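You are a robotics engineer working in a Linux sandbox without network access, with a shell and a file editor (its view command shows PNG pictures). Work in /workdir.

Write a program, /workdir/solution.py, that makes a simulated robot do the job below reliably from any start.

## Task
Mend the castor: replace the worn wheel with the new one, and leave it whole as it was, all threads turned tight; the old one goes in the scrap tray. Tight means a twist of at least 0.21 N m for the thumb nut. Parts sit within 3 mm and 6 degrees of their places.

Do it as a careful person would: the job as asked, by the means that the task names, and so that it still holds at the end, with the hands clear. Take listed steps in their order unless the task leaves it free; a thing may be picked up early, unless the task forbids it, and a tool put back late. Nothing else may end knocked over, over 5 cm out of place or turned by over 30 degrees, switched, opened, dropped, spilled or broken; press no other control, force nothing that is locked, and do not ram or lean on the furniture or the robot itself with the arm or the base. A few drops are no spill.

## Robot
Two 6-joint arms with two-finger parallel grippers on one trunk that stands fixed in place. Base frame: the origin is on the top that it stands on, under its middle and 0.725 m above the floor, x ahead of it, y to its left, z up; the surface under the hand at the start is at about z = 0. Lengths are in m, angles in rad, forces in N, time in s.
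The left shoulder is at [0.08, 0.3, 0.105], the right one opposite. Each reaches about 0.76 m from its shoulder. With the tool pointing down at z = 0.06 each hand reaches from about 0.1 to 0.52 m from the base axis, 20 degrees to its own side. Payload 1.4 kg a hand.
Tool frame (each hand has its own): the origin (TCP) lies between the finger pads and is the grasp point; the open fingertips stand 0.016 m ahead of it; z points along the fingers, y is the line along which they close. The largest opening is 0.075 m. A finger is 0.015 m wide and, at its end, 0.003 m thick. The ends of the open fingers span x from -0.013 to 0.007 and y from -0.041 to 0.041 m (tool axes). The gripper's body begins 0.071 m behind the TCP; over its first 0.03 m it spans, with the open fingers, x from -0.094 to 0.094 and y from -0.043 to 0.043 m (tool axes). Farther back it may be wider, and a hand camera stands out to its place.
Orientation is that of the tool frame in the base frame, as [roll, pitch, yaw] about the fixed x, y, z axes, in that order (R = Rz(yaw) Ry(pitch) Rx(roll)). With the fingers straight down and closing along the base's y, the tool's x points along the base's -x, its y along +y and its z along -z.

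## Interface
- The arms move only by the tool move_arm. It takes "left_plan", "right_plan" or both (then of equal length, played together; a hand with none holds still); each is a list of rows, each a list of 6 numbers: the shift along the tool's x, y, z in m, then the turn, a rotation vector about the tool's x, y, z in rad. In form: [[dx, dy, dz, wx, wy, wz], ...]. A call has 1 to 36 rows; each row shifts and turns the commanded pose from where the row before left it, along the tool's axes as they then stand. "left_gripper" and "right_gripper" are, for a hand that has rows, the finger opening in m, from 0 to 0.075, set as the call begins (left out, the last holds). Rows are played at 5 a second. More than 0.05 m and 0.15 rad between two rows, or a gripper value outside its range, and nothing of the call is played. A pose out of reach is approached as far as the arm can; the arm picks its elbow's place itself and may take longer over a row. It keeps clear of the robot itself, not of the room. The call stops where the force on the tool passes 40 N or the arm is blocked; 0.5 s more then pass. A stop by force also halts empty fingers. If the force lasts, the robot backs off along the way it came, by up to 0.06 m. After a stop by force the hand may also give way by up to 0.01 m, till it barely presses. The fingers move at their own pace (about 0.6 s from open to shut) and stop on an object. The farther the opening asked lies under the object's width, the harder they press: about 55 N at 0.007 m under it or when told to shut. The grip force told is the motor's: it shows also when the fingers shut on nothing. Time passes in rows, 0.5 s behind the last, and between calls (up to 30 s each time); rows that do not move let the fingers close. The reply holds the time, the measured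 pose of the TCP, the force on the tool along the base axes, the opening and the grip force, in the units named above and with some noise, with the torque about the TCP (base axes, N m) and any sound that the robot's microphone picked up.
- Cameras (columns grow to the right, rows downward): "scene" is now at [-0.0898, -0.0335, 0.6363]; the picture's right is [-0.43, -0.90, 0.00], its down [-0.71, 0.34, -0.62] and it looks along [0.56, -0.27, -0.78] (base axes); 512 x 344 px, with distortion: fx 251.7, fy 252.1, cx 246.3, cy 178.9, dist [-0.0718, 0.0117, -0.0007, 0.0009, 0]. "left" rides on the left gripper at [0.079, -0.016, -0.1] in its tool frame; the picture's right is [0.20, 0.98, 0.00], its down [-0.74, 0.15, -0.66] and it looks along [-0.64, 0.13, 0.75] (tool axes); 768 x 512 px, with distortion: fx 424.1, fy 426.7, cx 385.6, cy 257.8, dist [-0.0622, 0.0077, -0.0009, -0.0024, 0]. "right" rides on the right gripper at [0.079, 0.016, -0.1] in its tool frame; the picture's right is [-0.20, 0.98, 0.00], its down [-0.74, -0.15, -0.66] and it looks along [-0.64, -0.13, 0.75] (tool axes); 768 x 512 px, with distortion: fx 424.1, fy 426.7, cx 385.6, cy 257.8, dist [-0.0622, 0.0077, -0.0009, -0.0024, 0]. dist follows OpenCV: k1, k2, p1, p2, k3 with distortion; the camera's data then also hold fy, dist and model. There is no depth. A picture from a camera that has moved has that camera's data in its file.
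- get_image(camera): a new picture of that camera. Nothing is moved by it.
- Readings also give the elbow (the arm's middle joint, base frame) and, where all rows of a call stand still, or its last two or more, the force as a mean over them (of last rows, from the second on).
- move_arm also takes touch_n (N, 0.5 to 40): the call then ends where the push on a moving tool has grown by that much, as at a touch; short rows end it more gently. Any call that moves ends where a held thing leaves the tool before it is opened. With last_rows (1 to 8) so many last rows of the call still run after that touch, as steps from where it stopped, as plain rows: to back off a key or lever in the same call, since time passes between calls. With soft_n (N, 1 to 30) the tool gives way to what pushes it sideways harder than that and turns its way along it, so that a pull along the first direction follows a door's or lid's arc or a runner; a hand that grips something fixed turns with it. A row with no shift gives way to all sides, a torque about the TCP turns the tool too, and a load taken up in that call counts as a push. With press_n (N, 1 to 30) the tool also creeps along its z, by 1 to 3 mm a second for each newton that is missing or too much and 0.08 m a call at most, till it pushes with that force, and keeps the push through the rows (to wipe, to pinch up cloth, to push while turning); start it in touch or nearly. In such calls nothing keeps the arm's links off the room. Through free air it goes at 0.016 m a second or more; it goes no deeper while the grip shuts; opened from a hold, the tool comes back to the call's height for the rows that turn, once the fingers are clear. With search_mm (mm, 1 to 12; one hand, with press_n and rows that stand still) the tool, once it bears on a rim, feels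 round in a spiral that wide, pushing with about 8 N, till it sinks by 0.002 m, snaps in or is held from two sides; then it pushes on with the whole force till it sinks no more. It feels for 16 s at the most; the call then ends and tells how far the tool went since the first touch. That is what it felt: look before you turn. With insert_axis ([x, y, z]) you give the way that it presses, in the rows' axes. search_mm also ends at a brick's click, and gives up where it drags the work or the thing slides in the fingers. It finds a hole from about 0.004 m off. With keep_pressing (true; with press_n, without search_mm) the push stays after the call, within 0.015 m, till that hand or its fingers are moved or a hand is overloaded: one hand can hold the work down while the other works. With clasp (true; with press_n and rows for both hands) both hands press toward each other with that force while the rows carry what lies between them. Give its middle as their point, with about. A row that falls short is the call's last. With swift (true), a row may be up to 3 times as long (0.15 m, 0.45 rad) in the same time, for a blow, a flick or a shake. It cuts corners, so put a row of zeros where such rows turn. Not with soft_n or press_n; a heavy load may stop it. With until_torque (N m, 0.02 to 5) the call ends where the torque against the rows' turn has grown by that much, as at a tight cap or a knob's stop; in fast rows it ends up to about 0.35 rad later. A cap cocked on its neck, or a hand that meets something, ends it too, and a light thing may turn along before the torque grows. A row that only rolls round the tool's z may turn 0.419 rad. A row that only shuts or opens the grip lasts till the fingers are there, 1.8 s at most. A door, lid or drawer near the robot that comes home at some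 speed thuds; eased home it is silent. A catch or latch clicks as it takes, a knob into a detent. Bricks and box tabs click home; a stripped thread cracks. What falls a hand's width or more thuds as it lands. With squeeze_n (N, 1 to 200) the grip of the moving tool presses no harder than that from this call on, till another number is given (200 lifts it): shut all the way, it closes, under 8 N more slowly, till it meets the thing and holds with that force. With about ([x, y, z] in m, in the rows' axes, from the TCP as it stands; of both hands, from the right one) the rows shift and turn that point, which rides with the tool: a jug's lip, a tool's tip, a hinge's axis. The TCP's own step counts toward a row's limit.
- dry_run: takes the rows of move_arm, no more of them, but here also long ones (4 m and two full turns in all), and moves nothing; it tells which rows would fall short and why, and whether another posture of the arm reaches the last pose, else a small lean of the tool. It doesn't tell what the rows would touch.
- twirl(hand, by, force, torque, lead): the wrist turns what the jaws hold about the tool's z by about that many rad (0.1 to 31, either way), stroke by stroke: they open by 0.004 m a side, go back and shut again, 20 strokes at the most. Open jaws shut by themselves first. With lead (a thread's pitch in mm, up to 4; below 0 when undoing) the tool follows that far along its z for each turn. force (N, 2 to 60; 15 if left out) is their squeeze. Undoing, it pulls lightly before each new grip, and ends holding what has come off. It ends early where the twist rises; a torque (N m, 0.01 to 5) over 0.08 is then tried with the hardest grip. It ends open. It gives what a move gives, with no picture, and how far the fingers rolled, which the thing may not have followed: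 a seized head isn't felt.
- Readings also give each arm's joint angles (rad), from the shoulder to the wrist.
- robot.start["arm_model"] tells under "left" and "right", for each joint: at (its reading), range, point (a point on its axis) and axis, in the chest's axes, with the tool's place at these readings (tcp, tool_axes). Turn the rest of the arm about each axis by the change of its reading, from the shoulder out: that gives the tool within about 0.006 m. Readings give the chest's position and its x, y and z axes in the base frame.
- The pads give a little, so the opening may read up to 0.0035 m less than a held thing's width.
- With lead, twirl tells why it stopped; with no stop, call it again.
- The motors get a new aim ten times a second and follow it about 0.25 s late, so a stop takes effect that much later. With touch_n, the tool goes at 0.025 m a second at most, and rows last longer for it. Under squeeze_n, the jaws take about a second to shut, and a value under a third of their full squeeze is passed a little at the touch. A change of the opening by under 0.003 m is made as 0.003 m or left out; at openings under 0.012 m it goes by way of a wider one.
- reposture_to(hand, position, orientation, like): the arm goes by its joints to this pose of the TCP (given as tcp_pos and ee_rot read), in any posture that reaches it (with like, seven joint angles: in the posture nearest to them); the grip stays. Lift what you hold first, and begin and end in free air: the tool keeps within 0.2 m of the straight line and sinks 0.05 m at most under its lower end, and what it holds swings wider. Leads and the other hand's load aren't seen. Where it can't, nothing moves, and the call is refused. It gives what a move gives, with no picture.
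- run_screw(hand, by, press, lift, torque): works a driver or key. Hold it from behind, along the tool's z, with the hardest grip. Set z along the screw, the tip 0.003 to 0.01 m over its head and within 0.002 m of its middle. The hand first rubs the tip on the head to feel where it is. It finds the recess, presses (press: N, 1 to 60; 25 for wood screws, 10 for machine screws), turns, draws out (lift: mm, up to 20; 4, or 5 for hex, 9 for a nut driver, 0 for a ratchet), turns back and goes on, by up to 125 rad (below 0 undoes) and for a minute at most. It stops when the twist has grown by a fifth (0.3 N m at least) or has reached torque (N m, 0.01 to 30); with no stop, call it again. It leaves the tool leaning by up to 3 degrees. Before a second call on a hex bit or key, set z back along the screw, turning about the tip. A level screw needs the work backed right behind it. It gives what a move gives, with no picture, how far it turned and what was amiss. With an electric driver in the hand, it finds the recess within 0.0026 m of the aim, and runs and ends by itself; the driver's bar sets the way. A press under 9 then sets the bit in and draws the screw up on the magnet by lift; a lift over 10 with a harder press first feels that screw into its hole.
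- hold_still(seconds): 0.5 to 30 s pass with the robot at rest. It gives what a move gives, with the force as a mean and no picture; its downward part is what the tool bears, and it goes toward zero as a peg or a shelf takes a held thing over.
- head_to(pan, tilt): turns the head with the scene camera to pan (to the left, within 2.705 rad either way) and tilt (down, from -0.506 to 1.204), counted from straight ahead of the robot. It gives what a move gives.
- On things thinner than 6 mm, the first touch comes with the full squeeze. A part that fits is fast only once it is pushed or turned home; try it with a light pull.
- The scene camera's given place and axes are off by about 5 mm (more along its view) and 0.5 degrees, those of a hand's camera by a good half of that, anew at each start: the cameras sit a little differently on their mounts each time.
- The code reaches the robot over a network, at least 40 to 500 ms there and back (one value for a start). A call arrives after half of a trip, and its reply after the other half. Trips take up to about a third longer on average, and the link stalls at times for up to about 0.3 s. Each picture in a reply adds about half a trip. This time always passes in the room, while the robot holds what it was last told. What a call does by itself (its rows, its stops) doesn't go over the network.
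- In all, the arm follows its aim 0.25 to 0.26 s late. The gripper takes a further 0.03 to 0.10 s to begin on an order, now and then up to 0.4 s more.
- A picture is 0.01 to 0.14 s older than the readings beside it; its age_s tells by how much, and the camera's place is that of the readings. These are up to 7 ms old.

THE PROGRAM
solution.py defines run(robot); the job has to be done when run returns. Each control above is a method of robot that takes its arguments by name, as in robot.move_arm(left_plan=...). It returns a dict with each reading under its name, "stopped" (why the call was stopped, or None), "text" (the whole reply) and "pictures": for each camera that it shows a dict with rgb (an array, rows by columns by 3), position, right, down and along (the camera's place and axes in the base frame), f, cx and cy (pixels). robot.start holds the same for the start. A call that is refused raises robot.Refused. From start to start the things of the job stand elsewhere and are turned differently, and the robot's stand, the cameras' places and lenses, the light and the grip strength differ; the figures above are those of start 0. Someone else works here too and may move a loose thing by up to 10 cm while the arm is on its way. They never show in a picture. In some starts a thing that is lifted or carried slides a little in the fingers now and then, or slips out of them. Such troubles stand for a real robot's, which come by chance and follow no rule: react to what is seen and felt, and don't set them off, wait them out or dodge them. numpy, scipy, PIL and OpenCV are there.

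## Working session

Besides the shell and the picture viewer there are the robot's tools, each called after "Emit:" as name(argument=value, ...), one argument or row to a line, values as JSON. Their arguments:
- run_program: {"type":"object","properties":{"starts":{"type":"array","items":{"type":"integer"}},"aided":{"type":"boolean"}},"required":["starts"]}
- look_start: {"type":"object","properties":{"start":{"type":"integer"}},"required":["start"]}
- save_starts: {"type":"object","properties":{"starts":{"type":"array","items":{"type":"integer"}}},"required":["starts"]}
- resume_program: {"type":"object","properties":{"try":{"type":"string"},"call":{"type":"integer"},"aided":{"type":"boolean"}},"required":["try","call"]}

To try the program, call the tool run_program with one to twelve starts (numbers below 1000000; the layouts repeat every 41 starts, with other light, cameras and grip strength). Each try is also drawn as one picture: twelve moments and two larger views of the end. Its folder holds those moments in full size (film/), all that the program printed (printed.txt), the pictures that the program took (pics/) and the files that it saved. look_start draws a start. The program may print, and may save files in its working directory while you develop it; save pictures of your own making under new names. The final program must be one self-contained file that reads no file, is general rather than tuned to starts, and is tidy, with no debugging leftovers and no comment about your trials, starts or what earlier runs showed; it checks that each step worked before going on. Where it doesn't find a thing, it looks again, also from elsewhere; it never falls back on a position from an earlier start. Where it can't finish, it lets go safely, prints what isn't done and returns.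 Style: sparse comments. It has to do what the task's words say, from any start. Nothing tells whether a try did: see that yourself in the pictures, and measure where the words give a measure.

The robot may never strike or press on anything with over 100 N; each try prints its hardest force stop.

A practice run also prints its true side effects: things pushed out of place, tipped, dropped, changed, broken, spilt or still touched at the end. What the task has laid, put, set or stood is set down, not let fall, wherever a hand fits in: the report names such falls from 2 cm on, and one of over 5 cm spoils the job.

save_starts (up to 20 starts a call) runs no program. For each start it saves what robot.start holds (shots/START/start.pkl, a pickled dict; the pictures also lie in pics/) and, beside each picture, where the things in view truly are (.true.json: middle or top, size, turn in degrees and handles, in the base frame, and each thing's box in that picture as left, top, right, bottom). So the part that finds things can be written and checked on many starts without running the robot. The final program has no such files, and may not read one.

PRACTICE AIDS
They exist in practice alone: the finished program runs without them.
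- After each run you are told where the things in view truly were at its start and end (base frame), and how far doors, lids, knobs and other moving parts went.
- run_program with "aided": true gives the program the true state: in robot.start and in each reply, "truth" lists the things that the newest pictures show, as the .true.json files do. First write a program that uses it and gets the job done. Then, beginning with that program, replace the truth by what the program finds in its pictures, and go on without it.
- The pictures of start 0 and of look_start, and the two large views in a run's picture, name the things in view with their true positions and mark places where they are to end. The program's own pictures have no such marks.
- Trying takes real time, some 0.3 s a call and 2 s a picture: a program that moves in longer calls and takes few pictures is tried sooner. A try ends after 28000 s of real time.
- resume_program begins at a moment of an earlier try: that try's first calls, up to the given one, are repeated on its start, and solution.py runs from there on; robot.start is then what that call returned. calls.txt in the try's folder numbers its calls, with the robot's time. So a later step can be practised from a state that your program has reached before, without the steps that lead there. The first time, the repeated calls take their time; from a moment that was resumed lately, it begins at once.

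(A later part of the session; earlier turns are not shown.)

```bash
cd /workdir; ls; ls sol dev; wc -l sol/*.py solution.py; cat dev/clean.sh dev/mk.sh
```

```text
dev
mont.py
pics
runs
shots
sol
sol_v1
sol_v2
sol_v3
sol_v4
solution.py
solution_039.py
start0
summ.py
dev:
ba.py
base0.py
base1.py
cl.py
clean.sh
cn.sh
crop.py
ctl.py
drops.pk
e1.py
e10.py
e11.py
e12.py
e13.py
e14.py
e15.py
e16.py
e17.py
e2.py
e3.py
e4.py
e5.py
e6.py
e7.py
e8.py
e9.py
ev.sh
fpar.pk
he3.pk
hook.py
kin.py
m.py
mk.sh
mod0.py
mod1.py
p1.pk
poses.pk
poses2.pk
poses3.pk
pp.py
slides.py
t1.py
t10.py
t11.py
t12.py
t13.py
t14.py
t15.py
t16.py
t17.py
t18.py
t19.py
t2.py
t20.py
t21.py
t22.py
t23.py
t24.py
t25.py
t26.py
t27.py
t28.py
t29.py
t3.py
t30.py
t30_032.pk
t31.py
t32.py
t33.py
t4.py
t5.py
t6.py
t7.py
t8.py
t9.py
v.py
vis.py
w.py
x0.py
z.py

sol:
a.py
b.py
c.py
d.py
e.py
   365 sol/a.py
   222 sol/b.py
   210 sol/c.py
   226 sol/d.py
   574 sol/e.py
  1493 solution.py
  3090 total
#!/bin/bash
cd /workdir; cat sol/a.py sol/b.py sol/c.py sol/d.py sol/e.py | grep -v -e 'if TRACE:' -e '# DEV$' > solution.py; python3 -m pyflakes solution.py 2>/dev/null; python3 -c "import ast;ast.parse(open('solution.py').read())"; awk 'length>115{print FILENAME": "FNR": "length}' solution.py; wc -l solution.py
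#!/bin/bash
cd /workdir; cat sol/a.py sol/b.py sol/c.py sol/d.py sol/e.py "$@" > solution.py; python3 -c "import ast;ast.parse(open('solution.py').read())"
```

```bash
cd /workdir; cat sol/a.py sol/b.py
```

```text
"""Replace the wheel of a castor that lies in its holder, axle upright.

Edge models of the castor and its parts are fitted to the hand cameras' pictures. The fits tell where
the parts are and also correct the arms' joint readings. Models are drawn in mm, all else is in m.
"""
from itertools import islice, product

import cv2
import numpy as np
from scipy.ndimage import maximum_filter
from scipy.spatial import ConvexHull
from scipy.spatial.transform import Rotation

X, Y, Z = np.eye(3)
DOWN = np.diag([-1.0, 1.0, -1.0])
STILL = [0.0] * 6
FIXED = 0, 0
DEG = np.pi / 180
PADS = np.array([-0.0005, 0, 0.0105])


class Trouble(Exception):
    """A step that did not work."""


class Slipped(Trouble):
    """The part has left the fingers."""


# ---------------------------------------------------------------- geometry

def unit(v):
    v = np.asarray(v, float)
    return v / np.maximum(np.linalg.norm(v, axis=-1, keepdims=True), 1e-12)


def rot(v):
    return Rotation.from_rotvec(v).as_matrix()


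def log(R):
    return Rotation.from_matrix(R).as_rotvec()


def pose(R=np.eye(3), p=(0, 0, 0)):
    T = np.eye(4)
    T[:3, :3], T[:3, 3] = R, p
    return T


def inv(T):
    return pose(T[:3, :3].T, -T[:3, :3].T @ T[:3, 3])


def apply(T, points):
    return np.asarray(points) @ T[:3, :3].T + T[:3, 3]


def moved(T, shift):
    return pose(T[:3, :3], T[:3, 3] + shift)


def twist(x, centre):
    R = rot(x[3:])
    return pose(R, centre - R @ centre + x[:3])


def nearest_rotation(columns):
    u, _, v = np.linalg.svd(np.array(columns, float).T)
    return u @ v


def turn_between(a, b):
    axis = np.cross(a, b)
    return rot(unit(axis) * np.arctan2(np.linalg.norm(axis), np.dot(a, b)))


def bearing(v):
    return np.arctan2(v[1], v[0])


def wrap(angle, period=2 * np.pi):
    return (angle + period / 2) % period - period / 2


def tilt(T):
    return np.arccos(min(1.0, abs(T[2, 2])))


def apart(a, b):
    return np.linalg.norm((np.asarray(a) - b)[..., :2], axis=-1)


# ---------------------------------------------------------------- pictures and edge models

def faint(image):
    """The slope at which an edge counts half: lower in the dark."""
    return np.clip(0.02 * image.mean(-1), 2, 4)


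class Picture:
    def __init__(self, data):
        self.rgb = np.asarray(data['rgb'])
        self.size = np.array(self.rgb.shape[1::-1])
        self.pose = pose(nearest_rotation([data['right'], data['down'], data['along']]), data['position'])
        self.f = np.array([data['f'], data.get('fy', data['f'])])
        self.c = np.array([data['cx'], data['cy']])
        self.dist = np.array(data.get('dist', np.zeros(5)), float)
        self.image = cv2.GaussianBlur(np.sqrt(self.rgb.astype(np.float32) + 12) * 16, (0, 0), 0.8)
        self.maps = None

    def project(self, points):
        x, y = np.clip(points[..., :2] / np.maximum(points[..., 2:], 1e-3), -1.7, 1.7).T
        k1, k2, p1, p2, k3 = self.dist
        r = x * x + y * y
        g = 1 + r * (k1 + r * (k2 + r * k3))
        bent = [x * g + 2 * p1 * x * y + p2 * (r + 2 * x * x), y * g + p1 * (r + 2 * y * y) + 2 * p2 * x * y]
        return np.array(bent).T * self.f + self.c

    def ray(self, uv):
        flat = ((np.asarray(uv, float) - self.c) / self.f).reshape(1, 1, 2)
        return unit([*cv2.undistortPoints(flat, np.eye(3), self.dist).ravel(), 1])

    def shows(self, points):
        uv = self.project(points)
        return (points[..., 2] > 0.02) & ((uv > 3) & (uv < self.size - 4)).all(-1)

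    def sample(self, uv):
        uv = uv.astype(np.float32)
        return cv2.remap(self.image, uv[..., 0], uv[..., 1], cv2.INTER_LINEAR,
                         borderMode=cv2.BORDER_REPLICATE)

    def edge_maps(self):
        """How much each pixel looks like an edge, for twelve directions."""
        if self.maps is None:
            smooth = cv2.GaussianBlur(self.image, (0, 0), 0.8)
            gx, gy = cv2.Sobel(smooth, -1, 1, 0) / 8, cv2.Sobel(smooth, -1, 0, 1) / 8
            xx, xy, yy = (a.sum(2) for a in (gx * gx, gx * gy, gy * gy))
            size = np.sqrt(xx + yy)
            weight, maps = size / (size + faint(smooth)), []
            for c, s in zip(np.cos(np.arange(12) * np.pi / 12), np.sin(np.arange(12) * np.pi / 12)):
                share = (c * c * xx + 2 * c * s * xy + s * s * yy) / (size * size + 1e-6)
                maps.append(cv2.GaussianBlur((share ** 6 - 0.226) * weight, (0, 0), 1.6))
            self.maps = np.array(maps, np.float32)
        return self.maps


class Shape:
    """Samples along the edges of a rigid thing, and convex solids that hide what is behind it.

    A sample holds: place, tangent, the normals of its two faces, rounding, and for a pole its side."""

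    def __init__(self, step=2.5):
        self.step, self.edges, self.solids = step, np.zeros((0, 14)), []

    def add(self, other, shift):
        edges = other.edges.copy()
        edges[:, :3] += shift
        self.edges = np.vstack([self.edges, edges])
        self.solids += [np.c_[s[:, :3], s[:, 3] + s[:, :3] @ shift] for s in other.solids]

    def edge(self, points, tangent, n1, n2, radius=0, side=0):
        one = np.ones((len(points), 1))
        columns = [points / 1e3, unit(tangent), unit(n1), unit(n2), radius / 1e3, side]
        self.edges = np.vstack([self.edges, np.hstack([c * one for c in columns])])

    def line(self, a, b, n1=Z, n2=Z, radius=0, side=0, step=None):
        a, b = np.array(a, float), np.array(b, float)
        n = max(1, round(np.linalg.norm(b - a) / (step or self.step)))
        self.edge(a + np.outer((np.arange(n) + 0.5) / n, b - a), b - a, n1, n2, radius, side)

    def ring(self, r, z, n1=(0, 1), n2=(0, 1), at=(0, 0), radius=0, arc=(0, 2 * np.pi)):
        n = max(2, round((arc[1] - arc[0]) * max(r, 5) / self.step))
        a = arc[0] + (np.arange(n) + 0.5) / n * (arc[1] - arc[0])
        out = np.c_[np.cos(a), np.sin(a), 0 * a]
        self.edge(out * r + [*at, z], np.cross(Z, out), out * n1[0] + Z * n1[1], out * n2[0] + Z * n2[1],
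                  radius)

    def solid(self, points):
        planes = np.unique(np.round(ConvexHull(np.array(points, float)).equations, 5), axis=0)
        self.solids.append(planes * [1, 1, 1, -1e-3])

    def block(self, low, high):
        self.solid([(x, y, z) for x in (low[0], high[0]) for y in (low[1], high[1])
                    for z in (low[2], high[2])])

    def sector(self, profile, angles=np.arange(12) * np.pi / 6, at=(0, 0)):
        self.solid([(at[0] + r * np.cos(a), at[1] + r * np.sin(a), z) for a in angles for r, z in profile])

    def pole(self, r, z0, z1, at=(0, 0)):
        for side in (-1, 1):
            self.line([*at, z0], [*at, z1], X, X, r, side)
        self.sector([(r, z0), (r, z1)], at=at)

    def box(self, low, high, r):
        low, high, axes = np.array(low, float), np.array(high, float), np.eye(3)
        for a, b, c in ((0, 1, 2), (1, 2, 0), (2, 0, 1)):
            for sb, sc in ((-1, -1), (-1, 1), (1, -1), (1, 1)):
                start = np.where(axes[b] * sb + axes[c] * sc > 0, high - r, low + r)
                self.line(start, start + axes[a] * (high - low - 2 * r), axes[b] * sb, axes[c] * sc, r)
        self.block(low + 0.45 * r, high - 0.45 * r)

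    def slab(self, x, y0, y1, z0, z1, corner, r):
        """A plate with round corners and edges."""
        centres = [(x - corner, y1 - corner), (corner - x, y1 - corner),
                   (corner - x, y0 + corner), (x - corner, y0 + corner)]
        for z, n in ((z0 + r, -1), (z1 - r, 1)):
            for k, out in enumerate((X, Y, -X, -Y)):
                a, b = (np.r_[c, z] + out * (corner - r) for c in (centres[k - 1], centres[k]))
                self.line(a, b, out, n * Z, r)
                self.ring(corner - r, z, (1, 0), (0, n), centres[k], r, (k * np.pi / 2, (k + 1) * np.pi / 2))
        self.solid([(cx + (corner - r / 2) * dx, cy + (corner - r / 2) * dy, z) for cx, cy in centres
                    for dx, dy in ((1, 0), (0, 1), (-1, 0), (0, -1)) for z in (z0 + r / 2, z1 - r / 2)])

    def seen(self, T):
        """Points and tangents in the camera's frame, and weights: 0 for edges that face away."""
        c, t, n1, n2, r, side = np.split(self.edges, [3, 6, 9, 12, 13], axis=1)
        eye = inv(T)[:3, 3] - c
        eye -= (eye * t).sum(1, keepdims=True) * t
        sine = np.clip(r / np.linalg.norm(eye, axis=1, keepdims=True), 0, 0.9)
        eye, middle = unit(eye), unit(n1 + n2)
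        f1, f2 = ((eye * n).sum(1, keepdims=True) > 0 for n in (n1, n2))
        out = np.cross(t, eye)
        out *= np.where(side != 0, side, np.sign((out * middle).sum(1, keepdims=True)))
        crease = f1 & f2 & (side == 0)
        points = c + r * np.where(crease, middle, out * np.sqrt(1 - sine ** 2) + eye * sine)
        weight = (f1 | f2 | (side != 0)) * np.where(crease & (r > 0), 0.15, 1)
        return apply(T, points), t @ T[:3, :3].T, weight[:, 0]

    def holds(self, T, points, margin):
        local = apply(inv(T), points)
        return any((local @ planes[:, :3].T < planes[:, 3] + margin).all(1).any() for planes in self.solids)

    def hides(self, T, points, grow):
        eye = inv(T)[:3, 3]
        rays = apply(inv(T), points) - eye
        hidden = np.zeros(len(points), bool)
        for planes in self.solids:
            slope = rays @ planes[:, :3].T
            t = (planes[:, 3] + grow - planes[:, :3] @ eye) / np.where(slope == 0, 1e-12, slope)
            hidden |= np.where(slope < 0, t, 0).max(1) < np.minimum(np.where(slope >= 0, t, 1).min(1), 1)
        return hidden


class Fit:
    """hits counts the samples that met an edge; score is their share, least its lowest in any direction."""

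    def __init__(self, T, cov, hits=0.0, score=0.0, least=0.0):
        self.pose, self.cov, self.hits, self.score, self.least = T, cov, hits, score, least
        self.merit = hits * score


def visible(pic, shape, T, screens):
    points, _, weight = shape.seen(T)
    index = np.flatnonzero((weight > 0) & pic.shows(points))
    for screen, place, grow in [(shape, T, -0.0004), *screens]:
        index = index[~screen.hides(place, points[index], grow)]
    return index


def outline(pic, points, tangents):
    """Pixels, normals and foreshortening of edge samples."""
    uv = pic.project(points)
    step = pic.project(points + 1e-4 * tangents) - uv
    length = np.linalg.norm(step, axis=1) * points[:, 2] / (1e-4 * pic.f[0])
    return uv, unit(step[:, ::-1] * [-1, 1]), np.minimum(length, 1)


def nearest_edges(pic, uv, normal, spread):
    """The likeliest edge pixel along each normal, and its strength from 0 to 1."""
    reach = np.ceil(2 * spread + 0.5)
    steps = np.arange(-reach - 1.5, reach + 1.51, 0.5)
    across = uv[:, None] + steps[:, None] * normal[:, None]
    along = (normal[:, ::-1] * [1, -1])[:, None]
    profile = np.mean([pic.sample(across + k * along) for k in (-2.4, -1.2, 0, 1.2, 2.4)], axis=0)
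    slope = np.linalg.norm(profile[:, 2:] - profile[:, :-2], axis=2)
    a, b, c = slope[:, :-2], slope[:, 1:-1], slope[:, 2:]
    offset = steps[2:-2] + np.clip(0.25 * (a - c) / np.minimum(a - 2 * b + c, -1e-6), -0.5, 0.5)
    strength = np.where((b >= a) & (b > c), b * b / (b * b + faint(profile[:, 2:-2]) ** 2), 0)
    merit = strength * np.sqrt(b) * np.exp(-0.5 * (offset / (1.3 * spread)) ** 2)
    best = np.arange(len(uv)), merit.argmax(1)
    return uv + normal * offset[best][:, None], strength[best]


def refine(pic, shape, T, screens, centre, slack, prior=None, axes=None, widest=6):
    """Fit a pose to the edges. slack is the prior's spread along and about the axes, at the centre."""
    prior = T if prior is None else prior
    basis = np.kron(np.eye(2), prior[:3, :3] if axes is None else axes)
    stiffness = basis @ np.diag(1 / np.square(slack)) @ basis.T
    for stage, spread in enumerate(s for s in (6, 4, 2.5, 1.5, 1.2, 1) if s <= widest):
        if stage in (0, 2):
            index = visible(pic, shape, T, screens)
        if len(index) < 6:
            return Fit(T, np.linalg.inv(stiffness))
        points, tangents, weight = (a[index] for a in shape.seen(T))
        uv, normal, length = outline(pic, points, tangents)
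        weight = weight * length
        goal, strength = nearest_edges(pic, uv, normal, spread)
        for _ in range(3):
            c, uv = apply(T, centre), pic.project(points)
            g = np.stack([((pic.project(points + 1e-6 * e) - uv) * normal).sum(1) for e in (X, Y, Z)], 1)
            J = np.hstack([g, np.cross(points - c, g)]) / 1e-6
            miss = ((goal - uv) * normal).sum(1)
            w = weight * strength / (1 + (miss / (0.6 * spread)) ** 2) ** 2 / (0.8 * spread) ** 2
            pull = np.r_[apply(prior, centre) - c, log(prior[:3, :3] @ T[:3, :3].T)]
            H = J.T @ (J * w[:, None]) + stiffness
            change = twist(np.linalg.solve(H, J.T @ (w * miss) + stiffness @ pull), c)
            T, points = change @ T, apply(change, points)
    met = weight * strength * np.exp(-0.5 * (miss / 0.8) ** 2)
    facing = np.cos(bearing(normal.T) - np.arange(8)[:, None] * np.pi / 8) ** 8
    least = (facing @ met / (facing @ weight + 0.5)).min()
    return Fit(T, np.linalg.inv(H), met.sum(), met.sum() / weight.sum(), least)


def slide(pic, shape, T, screens, centre, reach, turns=(0,), scales=(1,), sides=1):
    """Shift, turn and scale the outline in the picture. Gives (merit, pose) for the best matches.

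    The edges are sorted by direction into so many sides, of which the worst counts."""
    index = visible(pic, shape, T, screens)
    if len(index) < 12:
        return []
    points, tangents, weight = (a[index[::len(index) // 350 + 1]] for a in shape.seen(T))
    c, maps, found = apply(T, centre), pic.edge_maps(), []
    shifts = np.arange(-reach, reach + 1, 2)
    for turn in turns:
        for scale in scales:
            change = twist(np.r_[c * (1 / scale - 1), unit(c) * turn], c)
            uv, normal, length = outline(pic, apply(change, points), tangents @ change[:3, :3].T)
            bins = np.round(bearing(normal.T) * 12 / np.pi).astype(int) % 12
            merit = np.zeros((sides, len(shifts), len(shifts)), np.float32)
            for k, (u, v), w in zip(bins, np.round(uv).astype(int) - reach, weight * length):
                i, j = max(0, (1 - v) // 2), max(0, (1 - u) // 2)
                patch = maps[k, v + 2 * i:max(0, v + 2 * reach + 1):2, u + 2 * j:max(0, u + 2 * reach + 1):2]
                merit[k * sides // 12, i:i + patch.shape[0], j:j + patch.shape[1]] += w * patch
            totals = np.bincount(bins * sides // 12, weight * length, sides) + 1
            merit = (merit / totals[:, None, None]).min(0)
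            peaks = (merit == cv2.dilate(merit, np.ones((5, 5)))) & (merit > 0.6 * merit.max())
            found += [(merit[i, j], shifts[[j, i]], change) for i, j in zip(*np.nonzero(peaks))]
    best = []
    for merit, shift, change in sorted(found, key=lambda f: -f[0])[:60]:
        if len(best) < 3 and all(np.hypot(*(shift - b[1])) > 5 for b in best):
            swing = turn_between(unit(c), pic.ray(pic.project(c) + shift))
            best.append((merit, shift, pose(swing) @ change @ T))
    return [(merit, place) for merit, _, place in best]


def scan(pic, shape, T, screens, centre, axes, spans):
    """Try a grid of shifts along the axes and turns about them, each span as (step, count either way).

    Gives the best few poses."""
    index = visible(pic, shape, T, screens)
    if len(index) < 12:
        return []
    points, tangents, weight = (a[index[::len(index) // 150 + 1]] for a in shape.seen(T))
    _, normal, length = outline(pic, points, tangents)
    bins, c = np.round(bearing(normal.T) * 12 / np.pi).astype(int) % 12, apply(T, centre)
    grid = np.meshgrid(*(step * np.arange(-count, count + 1) for step, count in spans), indexing='ij')
    moves = np.stack(grid, -1).reshape(-1, 2, 3) @ axes.T
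    tried = points + moves[:, :1] + np.cross(moves[:, 1:], points - c)
    u, v = np.clip(np.round(pic.project(tried.astype(np.float32))), 0, pic.size - 1).astype(int).T
    merit = ((weight * length) @ pic.edge_maps()[bins[:, None], v, u]).reshape(grid[0].shape)
    peaks = np.flatnonzero(merit == maximum_filter(merit, 5))
    return [twist(moves[k].ravel(), c) @ T for k in peaks[np.argsort(-merit.ravel()[peaks])[:4]]]


# ---------------------------------------------------------------- the things
# The castor's frame: origin on the table under the axle, z up, the holder toward -y.
# A part's frame: origin in the middle of its underside.

def fork_shape():
    s = Shape()
    s.box([-50.2, -165.1, 8.2], [50.2, 39.5, 24.1], 3.7)
    s.box([-23.8, -155.9, 18], [23.8, -128.4, 76.9], 2.5)
    s.box([-19.3, -106.1, 31.4], [19.3, -72.1, 93.6], 2.3)
    s.slab(17.3, -105, 17, 24, 32.6, 10, 1)
    s.ring(11, 37.2, (1, 0), (0, 1))
    s.pole(6, 38, 92)
    for y, top in ((0, 127.6), (-88, 118.7)):
        s.pole(4, 94, top - 1, (0, y))
        s.ring(3, top, (1, 1), (0, 1), (0, y))
    mat = [(-91.1, -456, 8.6), (130.9, -456, 8.6), (130.9, 456, 8.6), (-91.1, 456, 8.6)]
    for k in range(4):
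        s.line(mat[k - 1], mat[k], step=8)
    return s


def wheel_shape():
    s = Shape()
    s.ring(18, 44, (1, 0), (0, 1))
    s.pole(18, 30, 44)
    s.ring(12.95, 44)
    s.ring(6.3, 44)
    s.ring(43.85, 35, (-1, 0), (0, 1))
    s.ring(51, 36)
    s.ring(58, 35, (0.15, 1), (1, 0.6))
    s.ring(61.4, 29.4, (1, 0.6), (1, 0), radius=0.3)
    s.ring(61.4, 14.6, (1, 0), (1, -0.6), radius=0.3)
    s.sector([(18, 0), (46, 15), (46, 29), (18, 30)])
    tyre = [(45.5, 9), (45.5, 35), (57.5, 34.5), (61, 29), (61, 15), (57.5, 9.5)]
    for k in range(16):
        s.sector(tyre, np.array([k, k + 1]) * np.pi / 8)
    return s


def bush_shape(bore, *steps):
    """Each step: radius, bottom and top, from the top one down."""
    s = Shape(1.5)
    s.ring(steps[0][0], steps[0][2], (1, 0), (0, 1))
    s.ring(bore, steps[0][2])
    s.ring(bore, 0, (0, -1), (0, -1))
    for r, bottom, top in steps:
        s.ring(r, bottom, (1, 0), (0, -1))
        s.pole(r, bottom, top)
    return s


def cap_shape():
    s = Shape(1.5)
    s.ring(3.85, 0, (0, -1), (0, -1))
    s.ring(9.05, 0, (1, 0), (0, -1))
    s.ring(9.05, 11.7, (1, 0), (1, 1.5), radius=0.01)
    s.pole(9.05, 0, 11.7)
    s.sector([(9, 11), (5, 14.5)])
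    return s


def plate_shape():
    s = Shape()
    s.slab(16.9, -60.9, 60.9, 0, 10, 9.8, 1.1)
    for y in (-44, 44):
        s.ring(4.4, 9.6, at=(0, y))
    return s


def tray_shape():
    s = Shape(1.5)
    for k, out in enumerate((X, Y, -X, -Y)):
        along = np.cross(Z, out)
        s.line(83.2 * out - 71 * along + 26.5 * Z, 83.2 * out + 71 * along + 26.5 * Z, step=5)
        s.ring(12.2, 26.5, at=71 * (out + along)[:2], arc=(k * np.pi / 2, (k + 1) * np.pi / 2))
        s.solid([r * out + t * along + z * Z for r in (79, 83) for t in (-79, 79) for z in (0, 26)])
    return s


def finger_outline(gap):
    s = Shape(1.8)
    for side in (-1, 1):
        corners = np.array([(-39.76, 0, -30), (-6.9, 0, 15.06), (5.77, 0, 15.31), (5.77, 2.81, 15.31),
                            (6.78, 7.03, -12.83), (7.26, 21.56, -48.82)])
        corners[:, 1] = side * (gap * 500 + corners[:, 1])
        for a, b in zip(corners, corners[1:]):
            s.line(a + 0.7 * unit(b - a), b - 0.7 * unit(b - a), X, X)
    return s


def hand_shape(gap):
    s = Shape()
    sections = [(-7, 6, 2.9, 15.5), (-27.5, 7, 7.1, -13), (-54, 7.5, 22, -49), (-54, 7.5, 23, -75)]
    for side in (-1, 1):
        for pair in zip(sections, sections[1:]):
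            s.solid([(x, side * (gap * 500 + y), z) for far, near, thick, z in pair
                     for x in (far, near) for y in (0, thick)])
    s.block([-60, -70, -90], [9, 70, -57])
    return s


def hand_points(gap):
    """Points over the hand's outside, for keeping it clear of things."""
    z = np.arange(15.5, -71, -6.5)
    far = np.interp(-z, [-15.5, 4, 15, 26, 35, 41, 45, 50], [-7, -20, -30, -40, -50, -60, -70, -95])
    thick = np.interp(-z, [-15.5, 13, 49], [3, 7, 23])
    fingers = [(x, side * (gap * 500 + y), h) for h, f, t in zip(z, far, thick) for side in (-1, 1)
               for x in np.linspace(f, 7, 3 + int(-f / 14)) for y in (0, t)]
    body = [(x, y, -71) for x in np.linspace(-94, 100, 20) for y in np.linspace(-48, 48, 10)]
    return np.array(fingers + body) / 1e3


class Thing:
    """Something that lies on the table. turns: the turns about its axis that look different.

    A fit's rating must pass likely to be followed, and certain to be believed after a search."""
    likely, certain, sides = 0.45, 0.55, 1

    def __init__(self, name, shape, radius, height, turns=(0,)):
        self.name, self.shape, self.turns = name, shape, np.array(turns) * DEG
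        self.radius, self.height = radius / 1e3, height / 1e3
        self.middle = Z * self.height / 2
        self.pose, self.seated = None, False
        self.fit = None  # DEV

    def depth(self, T):
        """How far it reaches below its middle."""
        return self.radius * np.sin(tilt(T)) + self.height / 2 * np.cos(tilt(T))

    def foot(self, T):
        return apply(T, self.middle) - Z * self.depth(T)

    def resting(self, R):
        """Its pose in this attitude, over the ground under its middle."""
        return pose(R, Z * self.depth(R) - R @ self.middle)

    def stances(self):
        """Groups of ways it may lie, likeliest first, each with the heights it may lie at."""
        return [([pose(rot(Z * turn)) for turn in self.turns], [0])]

    def slack(self, T):
        return 0.02, 0.02, 0.003, 0.03, 0.03, 0.2

    def rating(self, pic, fit):
        return fit.score

    def askew(self, T):
        return False


class Part(Thing):
    """A part of the castor. tips: how high over its underside the fingertips grip it."""

    def __init__(self, name, shape, radius, height, width, seat, tips, squeeze, turns=(0,)):
        super().__init__(name, shape, radius, height, turns)
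        self.width, self.tips, self.squeeze = width / 1e3, tips / 1e3, squeeze
        self.seat = np.array(seat) / 1e3
        self.free = 0.1187 if seat[1] < -80 else 0.1276
        self.entry = 0.093 if seat[2] < 90 else 0.1187 if seat[1] else self.free
        self.gap = self.width + 0.016
        self.seated, self.proud = True, 0
        self.offset = self.gripped = None
        self.lifted = self.righting = False

    def hold(self, lean, pads=None):
        """The part's pose in the tool's frame, for a grip that leans outward about the closing line."""
        R = rot(Z * np.pi / 2) @ rot(-Y * lean) @ DOWN
        if pads is None:
            pads = Z * (self.tips + 0.005 + 0.0064 * abs(np.sin(lean)))
        return inv(pose(R, pads - R @ PADS))


class SmallPart(Part):
    """A round part that may land any way up, and on top of other things."""
    likely, certain, sides, steepest = 0.35, 0.62, 3, 180

    def tipped(self, *angles):
        return [self.resting(rot(Z * heading) @ rot(X * angle * DEG)) for angle in angles if angle <= self.steepest
                for heading in np.linspace(0, 2 * np.pi, max(1, round(12 * np.sin(angle * DEG))), False)]

    def stances(self):
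        return [(self.tipped(0, 180), [0]), (self.tipped(90), [0]),
                (self.tipped(0, 30, 60, 90, 120, 150, 180), [0, 0.024, 0.045, 0.066, 0.104])]

    def slack(self, T):
        tipping = 0.2 if self.askew(T) else 0.03
        return 0.02, 0.02, 0.008 if self.foot(T)[2] > 0.018 else 0.003, tipping, tipping, 0.2

    def rating(self, pic, fit):
        return fit.least

    def askew(self, T):
        return T[2, 2] < np.cos(15 * DEG) or self.foot(T)[2] > 0.018


class Cap(SmallPart):
    def rating(self, pic, fit):
        inside = pic.project(apply(fit.pose, 0.7 * self.shape.edges[:, :3] + 0.3 * self.middle))
        u, v = np.clip(inside, 0, pic.size - 1).astype(int).T
        r, g, b = pic.rgb[v, u].T
        yellow = (b < 0.38 * g) & (g > 0.45 * r)
        fit.yellow = yellow.mean(), np.median(b / (g + 1.)), np.median(g / (r + 1.))  # DEV
        return fit.least + 0.2 if yellow.mean() > 0.4 else 0


class Wheel(Part):
    likely = 0.58

    def __init__(self, name):
        super().__init__(name, wheel_shape(), 62, 44, 36, (0, 0, 37), 32, 45)

    def depth(self, T):
        return self.height / 2

    def stances(self):
        tilts = [rot(rot(Z * a) @ X * 14 * DEG) for a in np.arange(8) * np.pi / 4]
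        return super().stances() + [([self.resting(R) for R in tilts], [0])]

    def slack(self, T):
        return 0.02, 0.02, 0.005, 0.15, 0.15, 0.2
```

```bash
cd /workdir; cat sol/c.py sol/d.py
```

```text
# ---------------------------------------------------------------- the arms

def heading_of(T):
    """Where a downward tool faces: away from its camera."""
    return bearing(T[:3, 1]) - np.pi / 2


def standing(point, heading):
    """The pose of an upright part whose y axis has this heading."""
    return pose(rot(Z * (heading - np.pi / 2)), point)


class Arm:
    """Kinematics, a running estimate of the readings' errors, and moves to true poses."""
    JOINTS = [0, 1, 3, 4, 5, 6]
    PLAY = np.array([0.2, 0.1, 0.1, 0.15, 0.2, 0.25]) * DEG

    def __init__(self, job, name):
        self.job, self.name = job, name
        model, chest = job.now['arm_model'][name], np.array(job.now['chest position'])
        self.rest, self.limits = np.array(model['at'])[self.JOINTS], np.array(model['range'])[self.JOINTS]
        self.pivots = np.array(model['point'])[self.JOINTS] + chest
        self.axes = unit(np.array(model['axis'])[self.JOINTS])
        self.home = pose(nearest_rotation(model['tool_axes']), model['tcp'] + chest)
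        # joint offsets, shift of the base, and joint play that holds only near where it was seen
        self.error = np.zeros(15)
        self.cov = np.diag(np.r_[np.array([2, 0.7, 0.7, 3, 3, 4]) * DEG, [0.012] * 3, self.PLAY] ** 2)
        self.seen_at = None
        self.mount = self.fit = None
        self.load = None
        self.snapped = False
        self.descent = []
        self.aim = self.reading()

    def forward(self, q):
        T, axes, pivots = np.eye(4), [], []
        for axis, pivot, angle in zip(self.axes, self.pivots, q - self.rest):
            axes.append(T[:3, :3] @ axis)
            pivots.append(apply(T, pivot))
            T = T @ twist(np.r_[0, 0, 0, axis * angle], pivot)
        T = T @ self.home
        return T, np.hstack([np.cross(axes, T[:3, 3] - pivots), axes]).T

    def inverse(self, goal, q):
        for _ in range(30):
            T, J = self.forward(q)
            miss = np.r_[goal[:3, 3] - T[:3, 3], log(goal[:3, :3] @ T[:3, :3].T)]
            if np.abs(miss).max() < 2e-5:
                return q
            step = np.linalg.solve(J.T @ J + 1e-5 * np.eye(6), J.T @ miss)
            q = q + step * min(1, 0.4 / np.abs(step).max())
        return None

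    def sense(self, what):
        return np.array(self.job.now[f'{self.name}_{what}'])

    def reading(self):
        return pose(Rotation.from_euler('xyz', self.sense('ee_rot')).as_matrix(), self.sense('tcp_pos'))

    def joints(self):
        told = self.sense('joint angles')[self.JOINTS]
        q = self.inverse(self.reading(), told)
        return told if q is None else q

    def play_kept(self, q):
        return np.zeros(6) if self.seen_at is None else np.exp(-np.abs(q - self.seen_at) / 0.15)

    def at(self):
        """Where the tool truly is."""
        q = self.joints()
        return moved(self.forward(q + self.error[:6] + self.error[9:] * self.play_kept(q))[0], self.error[6:9])

    def solve(self, goal):
        """The joint readings at which the tool truly has this pose."""
        q = self.rest.copy()
        azimuth = self.azimuth(goal[:3, 3])
        q[0], q[5] = azimuth * self.axes[0, 2], wrap(heading_of(goal) - azimuth) * self.axes[5, 2]
        q = self.inverse(moved(goal, -self.error[6:9]), q)
        if q is None:
            return None
        q = q - self.error[:6]
        return q - self.error[9:] * self.play_kept(q)

    def learn(self, seen, noise):
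        q = self.joints()
        kept = self.play_kept(q)
        fade = np.r_[np.ones(9), kept]
        before = self.error = self.error * fade
        drift = np.r_[[0] * 6, [1e-8] * 3, self.PLAY ** 2 * (1.25 - kept ** 2)]
        self.cov = self.cov * np.outer(fade, fade) + np.diag(drift)
        self.seen_at = q
        for _ in range(2):
            T, J = self.forward(q + self.error[:6] + self.error[9:])
            H = np.hstack([J, np.eye(6)[:, :3], J])
            miss = np.r_[seen[:3, 3] - T[:3, 3] - self.error[6:9], log(seen[:3, :3] @ T[:3, :3].T)]
            gain = self.cov @ H.T @ np.linalg.inv(H @ self.cov @ H.T + noise)
            self.error = before + gain @ (miss + H @ (self.error - before))
        self.cov = self.cov - gain @ H @ self.cov

    def allow_for_sag(self):
        self.cov[:6, :6] += np.eye(6) * (0.4 * DEG) ** 2

    def azimuth(self, point):
        return bearing(point - self.pivots[0])

    def reaches(self, *goals, margin=0.015):
        for goal in goals:
            q = self.solve(goal)
            if q is None or np.minimum(q - self.limits[:, 0], self.limits[:, 1] - q).min() < margin:
                return False
        return True

    def leaning(self, goal, pivot=None):
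        """This pose, leaned outward as far as the wrist needs."""
        pivot = apply(goal, PADS) if pivot is None else pivot
        across = rot(Z * self.azimuth(pivot)) @ Y
        for lean in np.r_[0:8, 8:60:2] * DEG:
            T = twist(np.r_[0, 0, 0, -lean * across], pivot) @ goal
            if self.reaches(T):
                return T
        raise Trouble(f'the {self.name} arm cannot reach {np.round(goal[:3, 3], 2)}')

    def overlook(self, point, distance, yaw=0):
        """A pose that points at this place from above."""
        R = rot(Z * (self.azimuth(point) + yaw)) @ DOWN
        return self.leaning(pose(R, point + Z * distance), point if apart(point, self.pivots[0]) > 0.22 else None)

    def play(self, rows, gap=None, **options):
        """Gives why the rows were not played to their end, or None."""
        if gap is not None:
            options[self.name + '_gripper'] = float(gap)
        for first in range(0, len(rows), 36):
            some = rows[first:first + 36]
            reply = self.job.now = self.job.robot.move_arm(**{self.name + '_plan': some}, **options)
            self.snapped |= 'snap' in reply['text'].partition('heard')[2].partition('\n')[0]
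            stop = reply['stopped'] or next((key for key in reply if 'reach' in key), None)
            for row in some:
                self.aim = self.aim @ pose(rot(row[3:]), row[:3])
            if stop:
                self.aim = self.reading()
            if self.load and self.lost():
                raise Slipped(f'the {self.load.name} slipped out of the fingers')
            if stop:
                return stop
        return None

    def must(self, stop):
        if stop:
            raise Trouble(f'the {self.name} arm was stopped: {stop}')

    def rows_through(self, path):
        rows, T = [], self.aim
        for goal in path:
            step = inv(T) @ goal
            rows.append([*np.round(step[:3, 3], 4).tolist(), *np.round(log(step[:3, :3]), 3).tolist()])
            T = T @ pose(rot(rows[-1][3:]), rows[-1][:3])
        return rows

    def go(self, *goals, step=0.04, turn=0.14, trim=False, **options):
        """Move through true poses. With trim, the present lag behind the aim is made up for."""
        q = self.inverse(self.aim, self.joints())
        q = self.joints() if q is None else q
        lag = q - self.joints() if trim else 0
        path = [self.aim]
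        for goal in goals:
            end = self.solve(goal)
            if end is None:
                raise Trouble(f'the {self.name} arm cannot reach {np.round(goal[:3, 3], 2)}')
            count, excess = 1, 2
            while excess > 1:
                leg = [self.forward(q + (end + lag - q) * (k + 1) / count)[0] for k in range(count)]
                hops = [inv(a) @ b for a, b in zip(path[-1:] + leg, leg)]
                excess = max(max(np.linalg.norm(h[:3, 3]) / step, np.linalg.norm(log(h[:3, :3])) / turn)
                             for h in hops)
                count = max(count + 1, int(count * excess))
            path, q = path + leg, end + lag
        return self.play(self.rows_through(path[1:]), **options)

    def settle(self, goal, tolerance=0.001):
        """Go down to this pose and make up for the lag. False if the hand lands on something."""
        push = max(0, self.sense('wrist_force')[2])
        for k in range(3):
            stop = self.go(goal, step=0.004, trim=k > 0)
            miss = (self.at() - goal)[:3, 3]
            if stop or miss[2] > 0.002 and self.sense('wrist_force')[2] > push + 10:
                return False
            if np.abs(miss).max() < tolerance:
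                break
        return True

    def grip(self, part, squeeze, over=0.003):
        """Shut the fingers. Tells whether they hold something as wide as this part."""
        for _ in range(3):
            self.play([STILL] * 2, 0, squeeze_n=squeeze)
            if self.sense('finger_gap') < part.width + 0.001:
                break
        return -0.005 < self.sense('finger_gap') - part.width < over

    def open(self, gap):
        self.load = None
        self.play([STILL], gap)

    def lost(self):
        return self.sense('finger_gap') < self.load.width - 0.007

    def holding(self):
        """Where the held part is."""
        return self.at() @ self.load.offset


# ---------------------------------------------------------------- seeing

class View:
    """A picture with the transform from the base frame to its camera, and what blocks the sight."""

    def __init__(self, pic, T, screens):
        self.pic, self.T, self.screens = pic, T, screens


class Bench:
    """What is known about the things and the hands, kept up to date by looking."""

    def __init__(self, robot):
        self.robot, self.now = robot, robot.start
        self.arms = self.left, self.right = Arm(self, 'left'), Arm(self, 'right')
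        self.fork, self.castor = fork_shape(), None
        nut = bush_shape(4.15, (14.8, 4, 14), (9, 0, 4))
        self.cap = Cap('cap', cap_shape(), 9, 15, 18, (0, 0, 119), 1.5, 25)
        self.axle_nut = SmallPart('axle nut', nut, 15, 14, 29.5, (0, 0, 104), 3.5, 28)
        self.rear_nut = SmallPart('rear nut', nut, 15, 14, 29.5, (0, -88, 104), 3.5, 28)
        self.plate = Part('side plate', plate_shape(), 62, 10, 34, (0, -44, 94), 1.5, 40, range(0, 180, 12))
        self.spacer = SmallPart('spacer', bush_shape(6.35, (11, 0, 12.1)), 11, 12, 22, (0, 0, 81), 2, 25)
        self.spacer.steepest = 90
        self.worn, self.new = Wheel('worn wheel'), Wheel('new wheel')
        self.new.seated = False
        self.tray = Thing('scrap tray', tray_shape(), 100, 28, range(0, 90, 10))
        self.parts = [self.cap, self.axle_nut, self.rear_nut, self.plate, self.spacer, self.worn, self.new]

    def assembly(self, without=None):
        shape = Shape()
        shape.add(self.fork, np.zeros(3))
        for part in self.parts:
            if part.seated and part is not without:
                shape.add(part.shape, part.seat + Z * part.proud)
        return shape

    def lying(self, without=None):
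        return [t for t in [self.tray, *self.parts] if t.pose is not None and t is not without]

    def obstacles(self, without=None):
        return [(self.assembly(without), self.castor)] + [(t.shape, t.pose) for t in self.lying(without)]

    def on_board(self, point):
        """How far this place lies inside the board's edge."""
        x, y, _ = apply(inv(self.castor), point).T
        return np.minimum(0.115 - abs(x - 0.02), 0.46 - abs(y))

    def ground(self, point):
        return np.array([point[0], point[1], 0.0086 if self.on_board(point) > 0 else 0])

    def picture(self, camera):
        return Picture(self.robot.get_image(camera=camera)['pictures'][camera])

    def measure_mount(self, arm, pic):
        """Find the hand camera's place on the hand by the outline of the open fingers."""
        shape, told = finger_outline(0.075), inv(pic.pose) @ arm.reading()
        starts = slide(pic, shape, told, [], np.zeros(3), 50, scales=(0.92, 0.96, 1, 1.04, 1.08))
        slack = [0.004] * 3 + [0.003] * 3
        fit = max((refine(pic, shape, S, [], np.zeros(3), slack, told) for _, S in starts),
                  key=lambda f: f.hits)
        arm.mount = fit.pose
        return fit.score > 0.5

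    def measure_castor(self, pic):
        """Find the castor in a scene picture, starting from what is yellow like its cap."""
        r, g, b = cv2.GaussianBlur(pic.rgb.astype(np.float32), (0, 0), 1).transpose(2, 0, 1)
        yellow = (np.minimum(0.8 * r, g) - b) / (r + g + 60)
        yellow -= cv2.GaussianBlur(yellow, (0, 0), 5)
        rows, columns = np.nonzero(yellow == cv2.dilate(yellow, np.ones((9, 9))))
        shape, centre, spots, starts = self.assembly(), np.array([0, -0.04, 0.08]), [], []
        for k in np.argsort(-yellow[rows, columns])[:60]:
            ray = pic.pose[:3, :3] @ pic.ray((columns[k], rows[k]))
            point = pic.pose[:3, 3] + ray * (0.127 - pic.pose[2, 3]) / min(ray[2], -0.01)
            if 0.1 < point[0] < 0.45 and abs(point[1]) < 0.4:
                spots.append(point * [1, 1, 0])
        for point in spots[:4]:
            for heading in np.arange(0, 360, 8) * DEG:
                T = inv(pic.pose) @ standing(point, heading)
                starts += slide(pic, shape, T, [], centre, 6)[:1]
        slack, axes = [0.01, 0.01, 0.002, 0.005, 0.005, 0.1], pic.pose[:3, :3].T
        fits = [refine(pic, shape, S, [], centre, slack, axes=axes, widest=2.5)
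                for _, S in sorted(starts, key=lambda s: -s[0])[:4]]
        fit = max(fits, key=lambda f: f.hits, default=None)
        if fit:
            turned = (fit.pose @ twist(np.r_[0, 0, 0, 0, 0, a * DEG], centre) for a in np.arange(-7, 7.1, 0.7))
            fit = max((refine(pic, shape, S, [], centre, slack, axes=axes, widest=4) for S in turned),
                      key=lambda f: f.hits)
        if fit and fit.score > 0.45:
            T = pic.pose @ fit.pose
            self.castor = standing(apply(T, Z * 0.08) * [1, 1, 0], bearing(T[:3, 1]))
            return View(pic, fit.pose @ inv(self.castor), [])

    def look(self, arm, without=None):
        """Take a hand picture; measure the held part, and the hand's place by the castor."""
        pic, hand = self.picture(arm.name), hand_shape(arm.sense('finger_gap'))
        screens = [(hand, arm.mount, 0.0015)]
        if arm.load:
            self.measure_load(arm, pic, [(hand, arm.mount, 0.0006)])
            screens.append((arm.load.shape, arm.mount @ arm.load.offset, 0.002))
        self.measure_hand(arm, pic, screens, self.assembly(without))
        return View(pic, arm.mount @ inv(arm.at()), screens)

    def measure_load(self, arm, pic, screens):
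        """Measure the held part. It stays near where it was gripped, unless it has clearly moved:

        sideways while it still stood, along its axis once it is lifted."""
        part = arm.load
        up, middle = unit(part.gripped[:3, 2] * [1, 0, 1]), apply(part.gripped, part.middle) * [1, 0, 1]
        squared = np.array([-Y, np.cross(Y, up), up]).T
        T = arm.mount @ pose(squared, middle - squared @ part.middle)
        axes, slack = T[:3, :3], np.array([0.0004, 0.0004, 0.0004, 0.03, 0.01, 0.01])
        fit = refine(pic, part.shape, T, screens, part.middle, slack, widest=2.5)
        swings = 0.0012 / part.radius, 12 if part.radius > 0.03 else 4
        spans = [FIXED, (0.001, 8), (0.001, 12 if part.lifted else 1), swings, FIXED, FIXED]
        slack *= [1, 1, 15, 6, 1, 1] if part.lifted else [1, 15, 1, 6, 1, 1]
        for start in scan(pic, part.shape, T, screens, part.middle, axes, spans):
            other = refine(pic, part.shape, start, screens, part.middle, slack, T, axes, 2.5)
            if other.hits > 1.15 * fit.hits + 3:
                fit = other
                part.gripped = inv(arm.mount) @ fit.pose
        part.offset = inv(arm.mount) @ fit.pose
        part.fit = fit  # DEV

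    def measure_hand(self, arm, pic, screens, shape):
        T, centre, fits = arm.mount @ inv(arm.at()) @ self.castor, (0, -0.04, 0.08), []
        if arm.seen_at is not None:
            fits.append(refine(pic, shape, T, screens, centre, [0.004] * 3 + [0.015] * 3))
        if not fits or fits[0].score < 0.55 and len(visible(pic, shape, T, screens)) > 300:
            reach = 50 if fits else 110
            starts = slide(pic, shape, T, screens, centre, reach, np.arange(-8, 9, 2) * DEG, (0.93, 1, 1.07))
            fits += [refine(pic, shape, S, screens, centre, [0.01] * 3 + [0.1] * 3) for _, S in starts]
        fit = arm.fit = max(fits, key=lambda f: f.hits, default=Fit(T, None))
        if fit.score > 0.5 and fit.hits > 40:
            camera = self.castor @ inv(fit.pose)
            seen = camera @ arm.mount
            G = np.kron(np.eye(2), camera[:3, :3])
            G[:3, 3:] = np.cross(np.eye(3), seen[:3, 3] - apply(self.castor, centre)) @ camera[:3, :3]
            doubt = 4 + (250 / fit.hits) ** 2
            arm.learn(seen, doubt * G @ fit.cov @ G.T + np.diag([5e-5] * 3 + [5e-4] * 3) ** 2)

    def screens(self, view, thing):
        return view.screens + [(shape, view.T @ T, 0.001) for shape, T in self.obstacles(thing)]

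    def best_fit(self, view, thing, starts, widths=(6,)):
        """The best fit from these pairs of start and prior, if it is good enough."""
        screens = self.screens(view, thing)

        def fitted(start, prior, widest):
            return prior, refine(view.pic, thing.shape, start, screens, thing.middle, thing.slack(prior),
                                 view.T @ prior, view.T[:3, :3], widest)

        fits = [fitted(view.T @ start, prior, w) for (start, prior), w in product(starts, widths)]
        for prior, fit in sorted(fits, key=lambda f: -f[1].merit)[:1]:
            sight = unit(apply(fit.pose, thing.middle))
            fits += [fitted(moved(fit.pose, sight * d), prior, 2.5) for d in (-0.007, -0.003, 0, 0.003, 0.007)]
        good = [f for _, f in fits if f.hits > 0.2 * thing.shape.seen(f.pose)[2].sum()
                and thing.rating(view.pic, f) > min(0.45, thing.likely)]
        return max(good, key=lambda f: f.merit, default=None)

    def vacant(self, thing, point):
        """Whether a thing may be here: short of the leaflet, and not where another part is known to be."""
        others = [apply(self.castor, p.seat) if p.seated else apply(p.pose, p.middle) for p in self.parts
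                  if p not in (thing, self.plate) and (p.seated or p.pose is not None)]
        return apply(inv(self.castor), point)[0] < 0.19 and all(apart(point, p) > 0.014 for p in others)

    def match(self, view, thing, guesses, reach):
        screens, eye, starts = self.screens(view, thing), inv(view.T)[:3, 3], []
        for guess in guesses:
            middle = apply(guess, thing.middle)
            for merit, S in slide(view.pic, thing.shape, view.T @ guess, screens, thing.middle, reach,
                                  sides=thing.sides):
                ray = apply(inv(view.T) @ S, thing.middle) - eye
                level = eye + ray * (middle[2] - eye[2]) / ray[2]
                starts.append((merit, level, moved(guess, eye + ray - middle), moved(guess, level - middle)))
        starts = (s[2:] for s in sorted(starts, key=lambda s: -s[0]) if self.vacant(thing, s[1]))
        return self.best_fit(view, thing, list(islice(starts, 8 + len(guesses) // 50)))

    def locate(self, view, thing):
        """Measure a lying thing at or near the place where it is expected. Gives the rating, or 0."""
        T = view.T @ thing.pose
        step = 4 * np.linalg.norm(T[:3, 3]) / view.pic.f[0]
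        spans = [(step, 12), (step, 12), (0.003, 2), FIXED, FIXED, (0.03, 2 * (len(thing.turns) > 1))]
        around = scan(view.pic, thing.shape, T, self.screens(view, thing), thing.middle, view.T[:3, :3], spans)
        fit, *others = (self.best_fit(view, thing, [(inv(view.T) @ S, thing.pose) for S in starts], (2.5, 6))
                        for starts in ([T], around))
        if isinstance(thing, SmallPart):
            foot = thing.foot(thing.pose)
            others += [self.match(view, thing, [moved(S, foot) for S in stances], 40)
                       for stances, _ in thing.stances()[:3 if thing.askew(thing.pose) else 2]]
        for other in filter(None, others):
            if not fit or other.merit > 1.2 * fit.merit and other.score > fit.score - 0.03:
                fit = other
        rating = thing.rating(view.pic, fit) if fit else 0
        if rating < thing.likely:
            return 0
        thing.pose = inv(view.T) @ fit.pose
        thing.fit = fit  # DEV
        return rating

    def spots(self, view, thing, step, height):
        """Places all over the view where a thing could lie: on the table, or at this height on another."""
        eye, obstacles = inv(view.T), self.obstacles(thing)
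        for uv in product(*(np.arange(step / 2, size, step) for size in view.pic.size)):
            ray = eye[:3, :3] @ view.pic.ray(uv)
            point = eye[:3, 3] + ray * (height + thing.middle[2] - eye[2, 3]) / min(ray[2], -0.01)
            x, y, _ = apply(inv(self.castor), point)
            if -0.3 < x < 0.2 and abs(y) < 0.6 and apart(point, eye[:3, 3]) < 3 * eye[2, 3]:
                if not height:
                    yield self.ground(point)
                elif any(shape.holds(T, [point - thing.middle], 0.018) for shape, T in obstacles):
                    yield point - thing.middle

    def search(self, view, thing):
        """Look for a thing all over this view. Gives the best fit's rating, or 0."""
        step, rating = 32 if isinstance(thing, Wheel) and view.pic.size[0] < 600 else 80, 0
        for stances, heights in thing.stances():
            spots = [spot for height in heights for spot in self.spots(view, thing, step, height)]
            fit = self.match(view, thing, [moved(S, p) for p in spots for S in stances], step // 2 + 6)
            if fit and thing.rating(view.pic, fit) > rating:
                thing.pose, rating = inv(view.T) @ fit.pose, thing.rating(view.pic, fit)
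                thing.fit = fit  # DEV
            if rating > 0.7:
                break
        return rating
```

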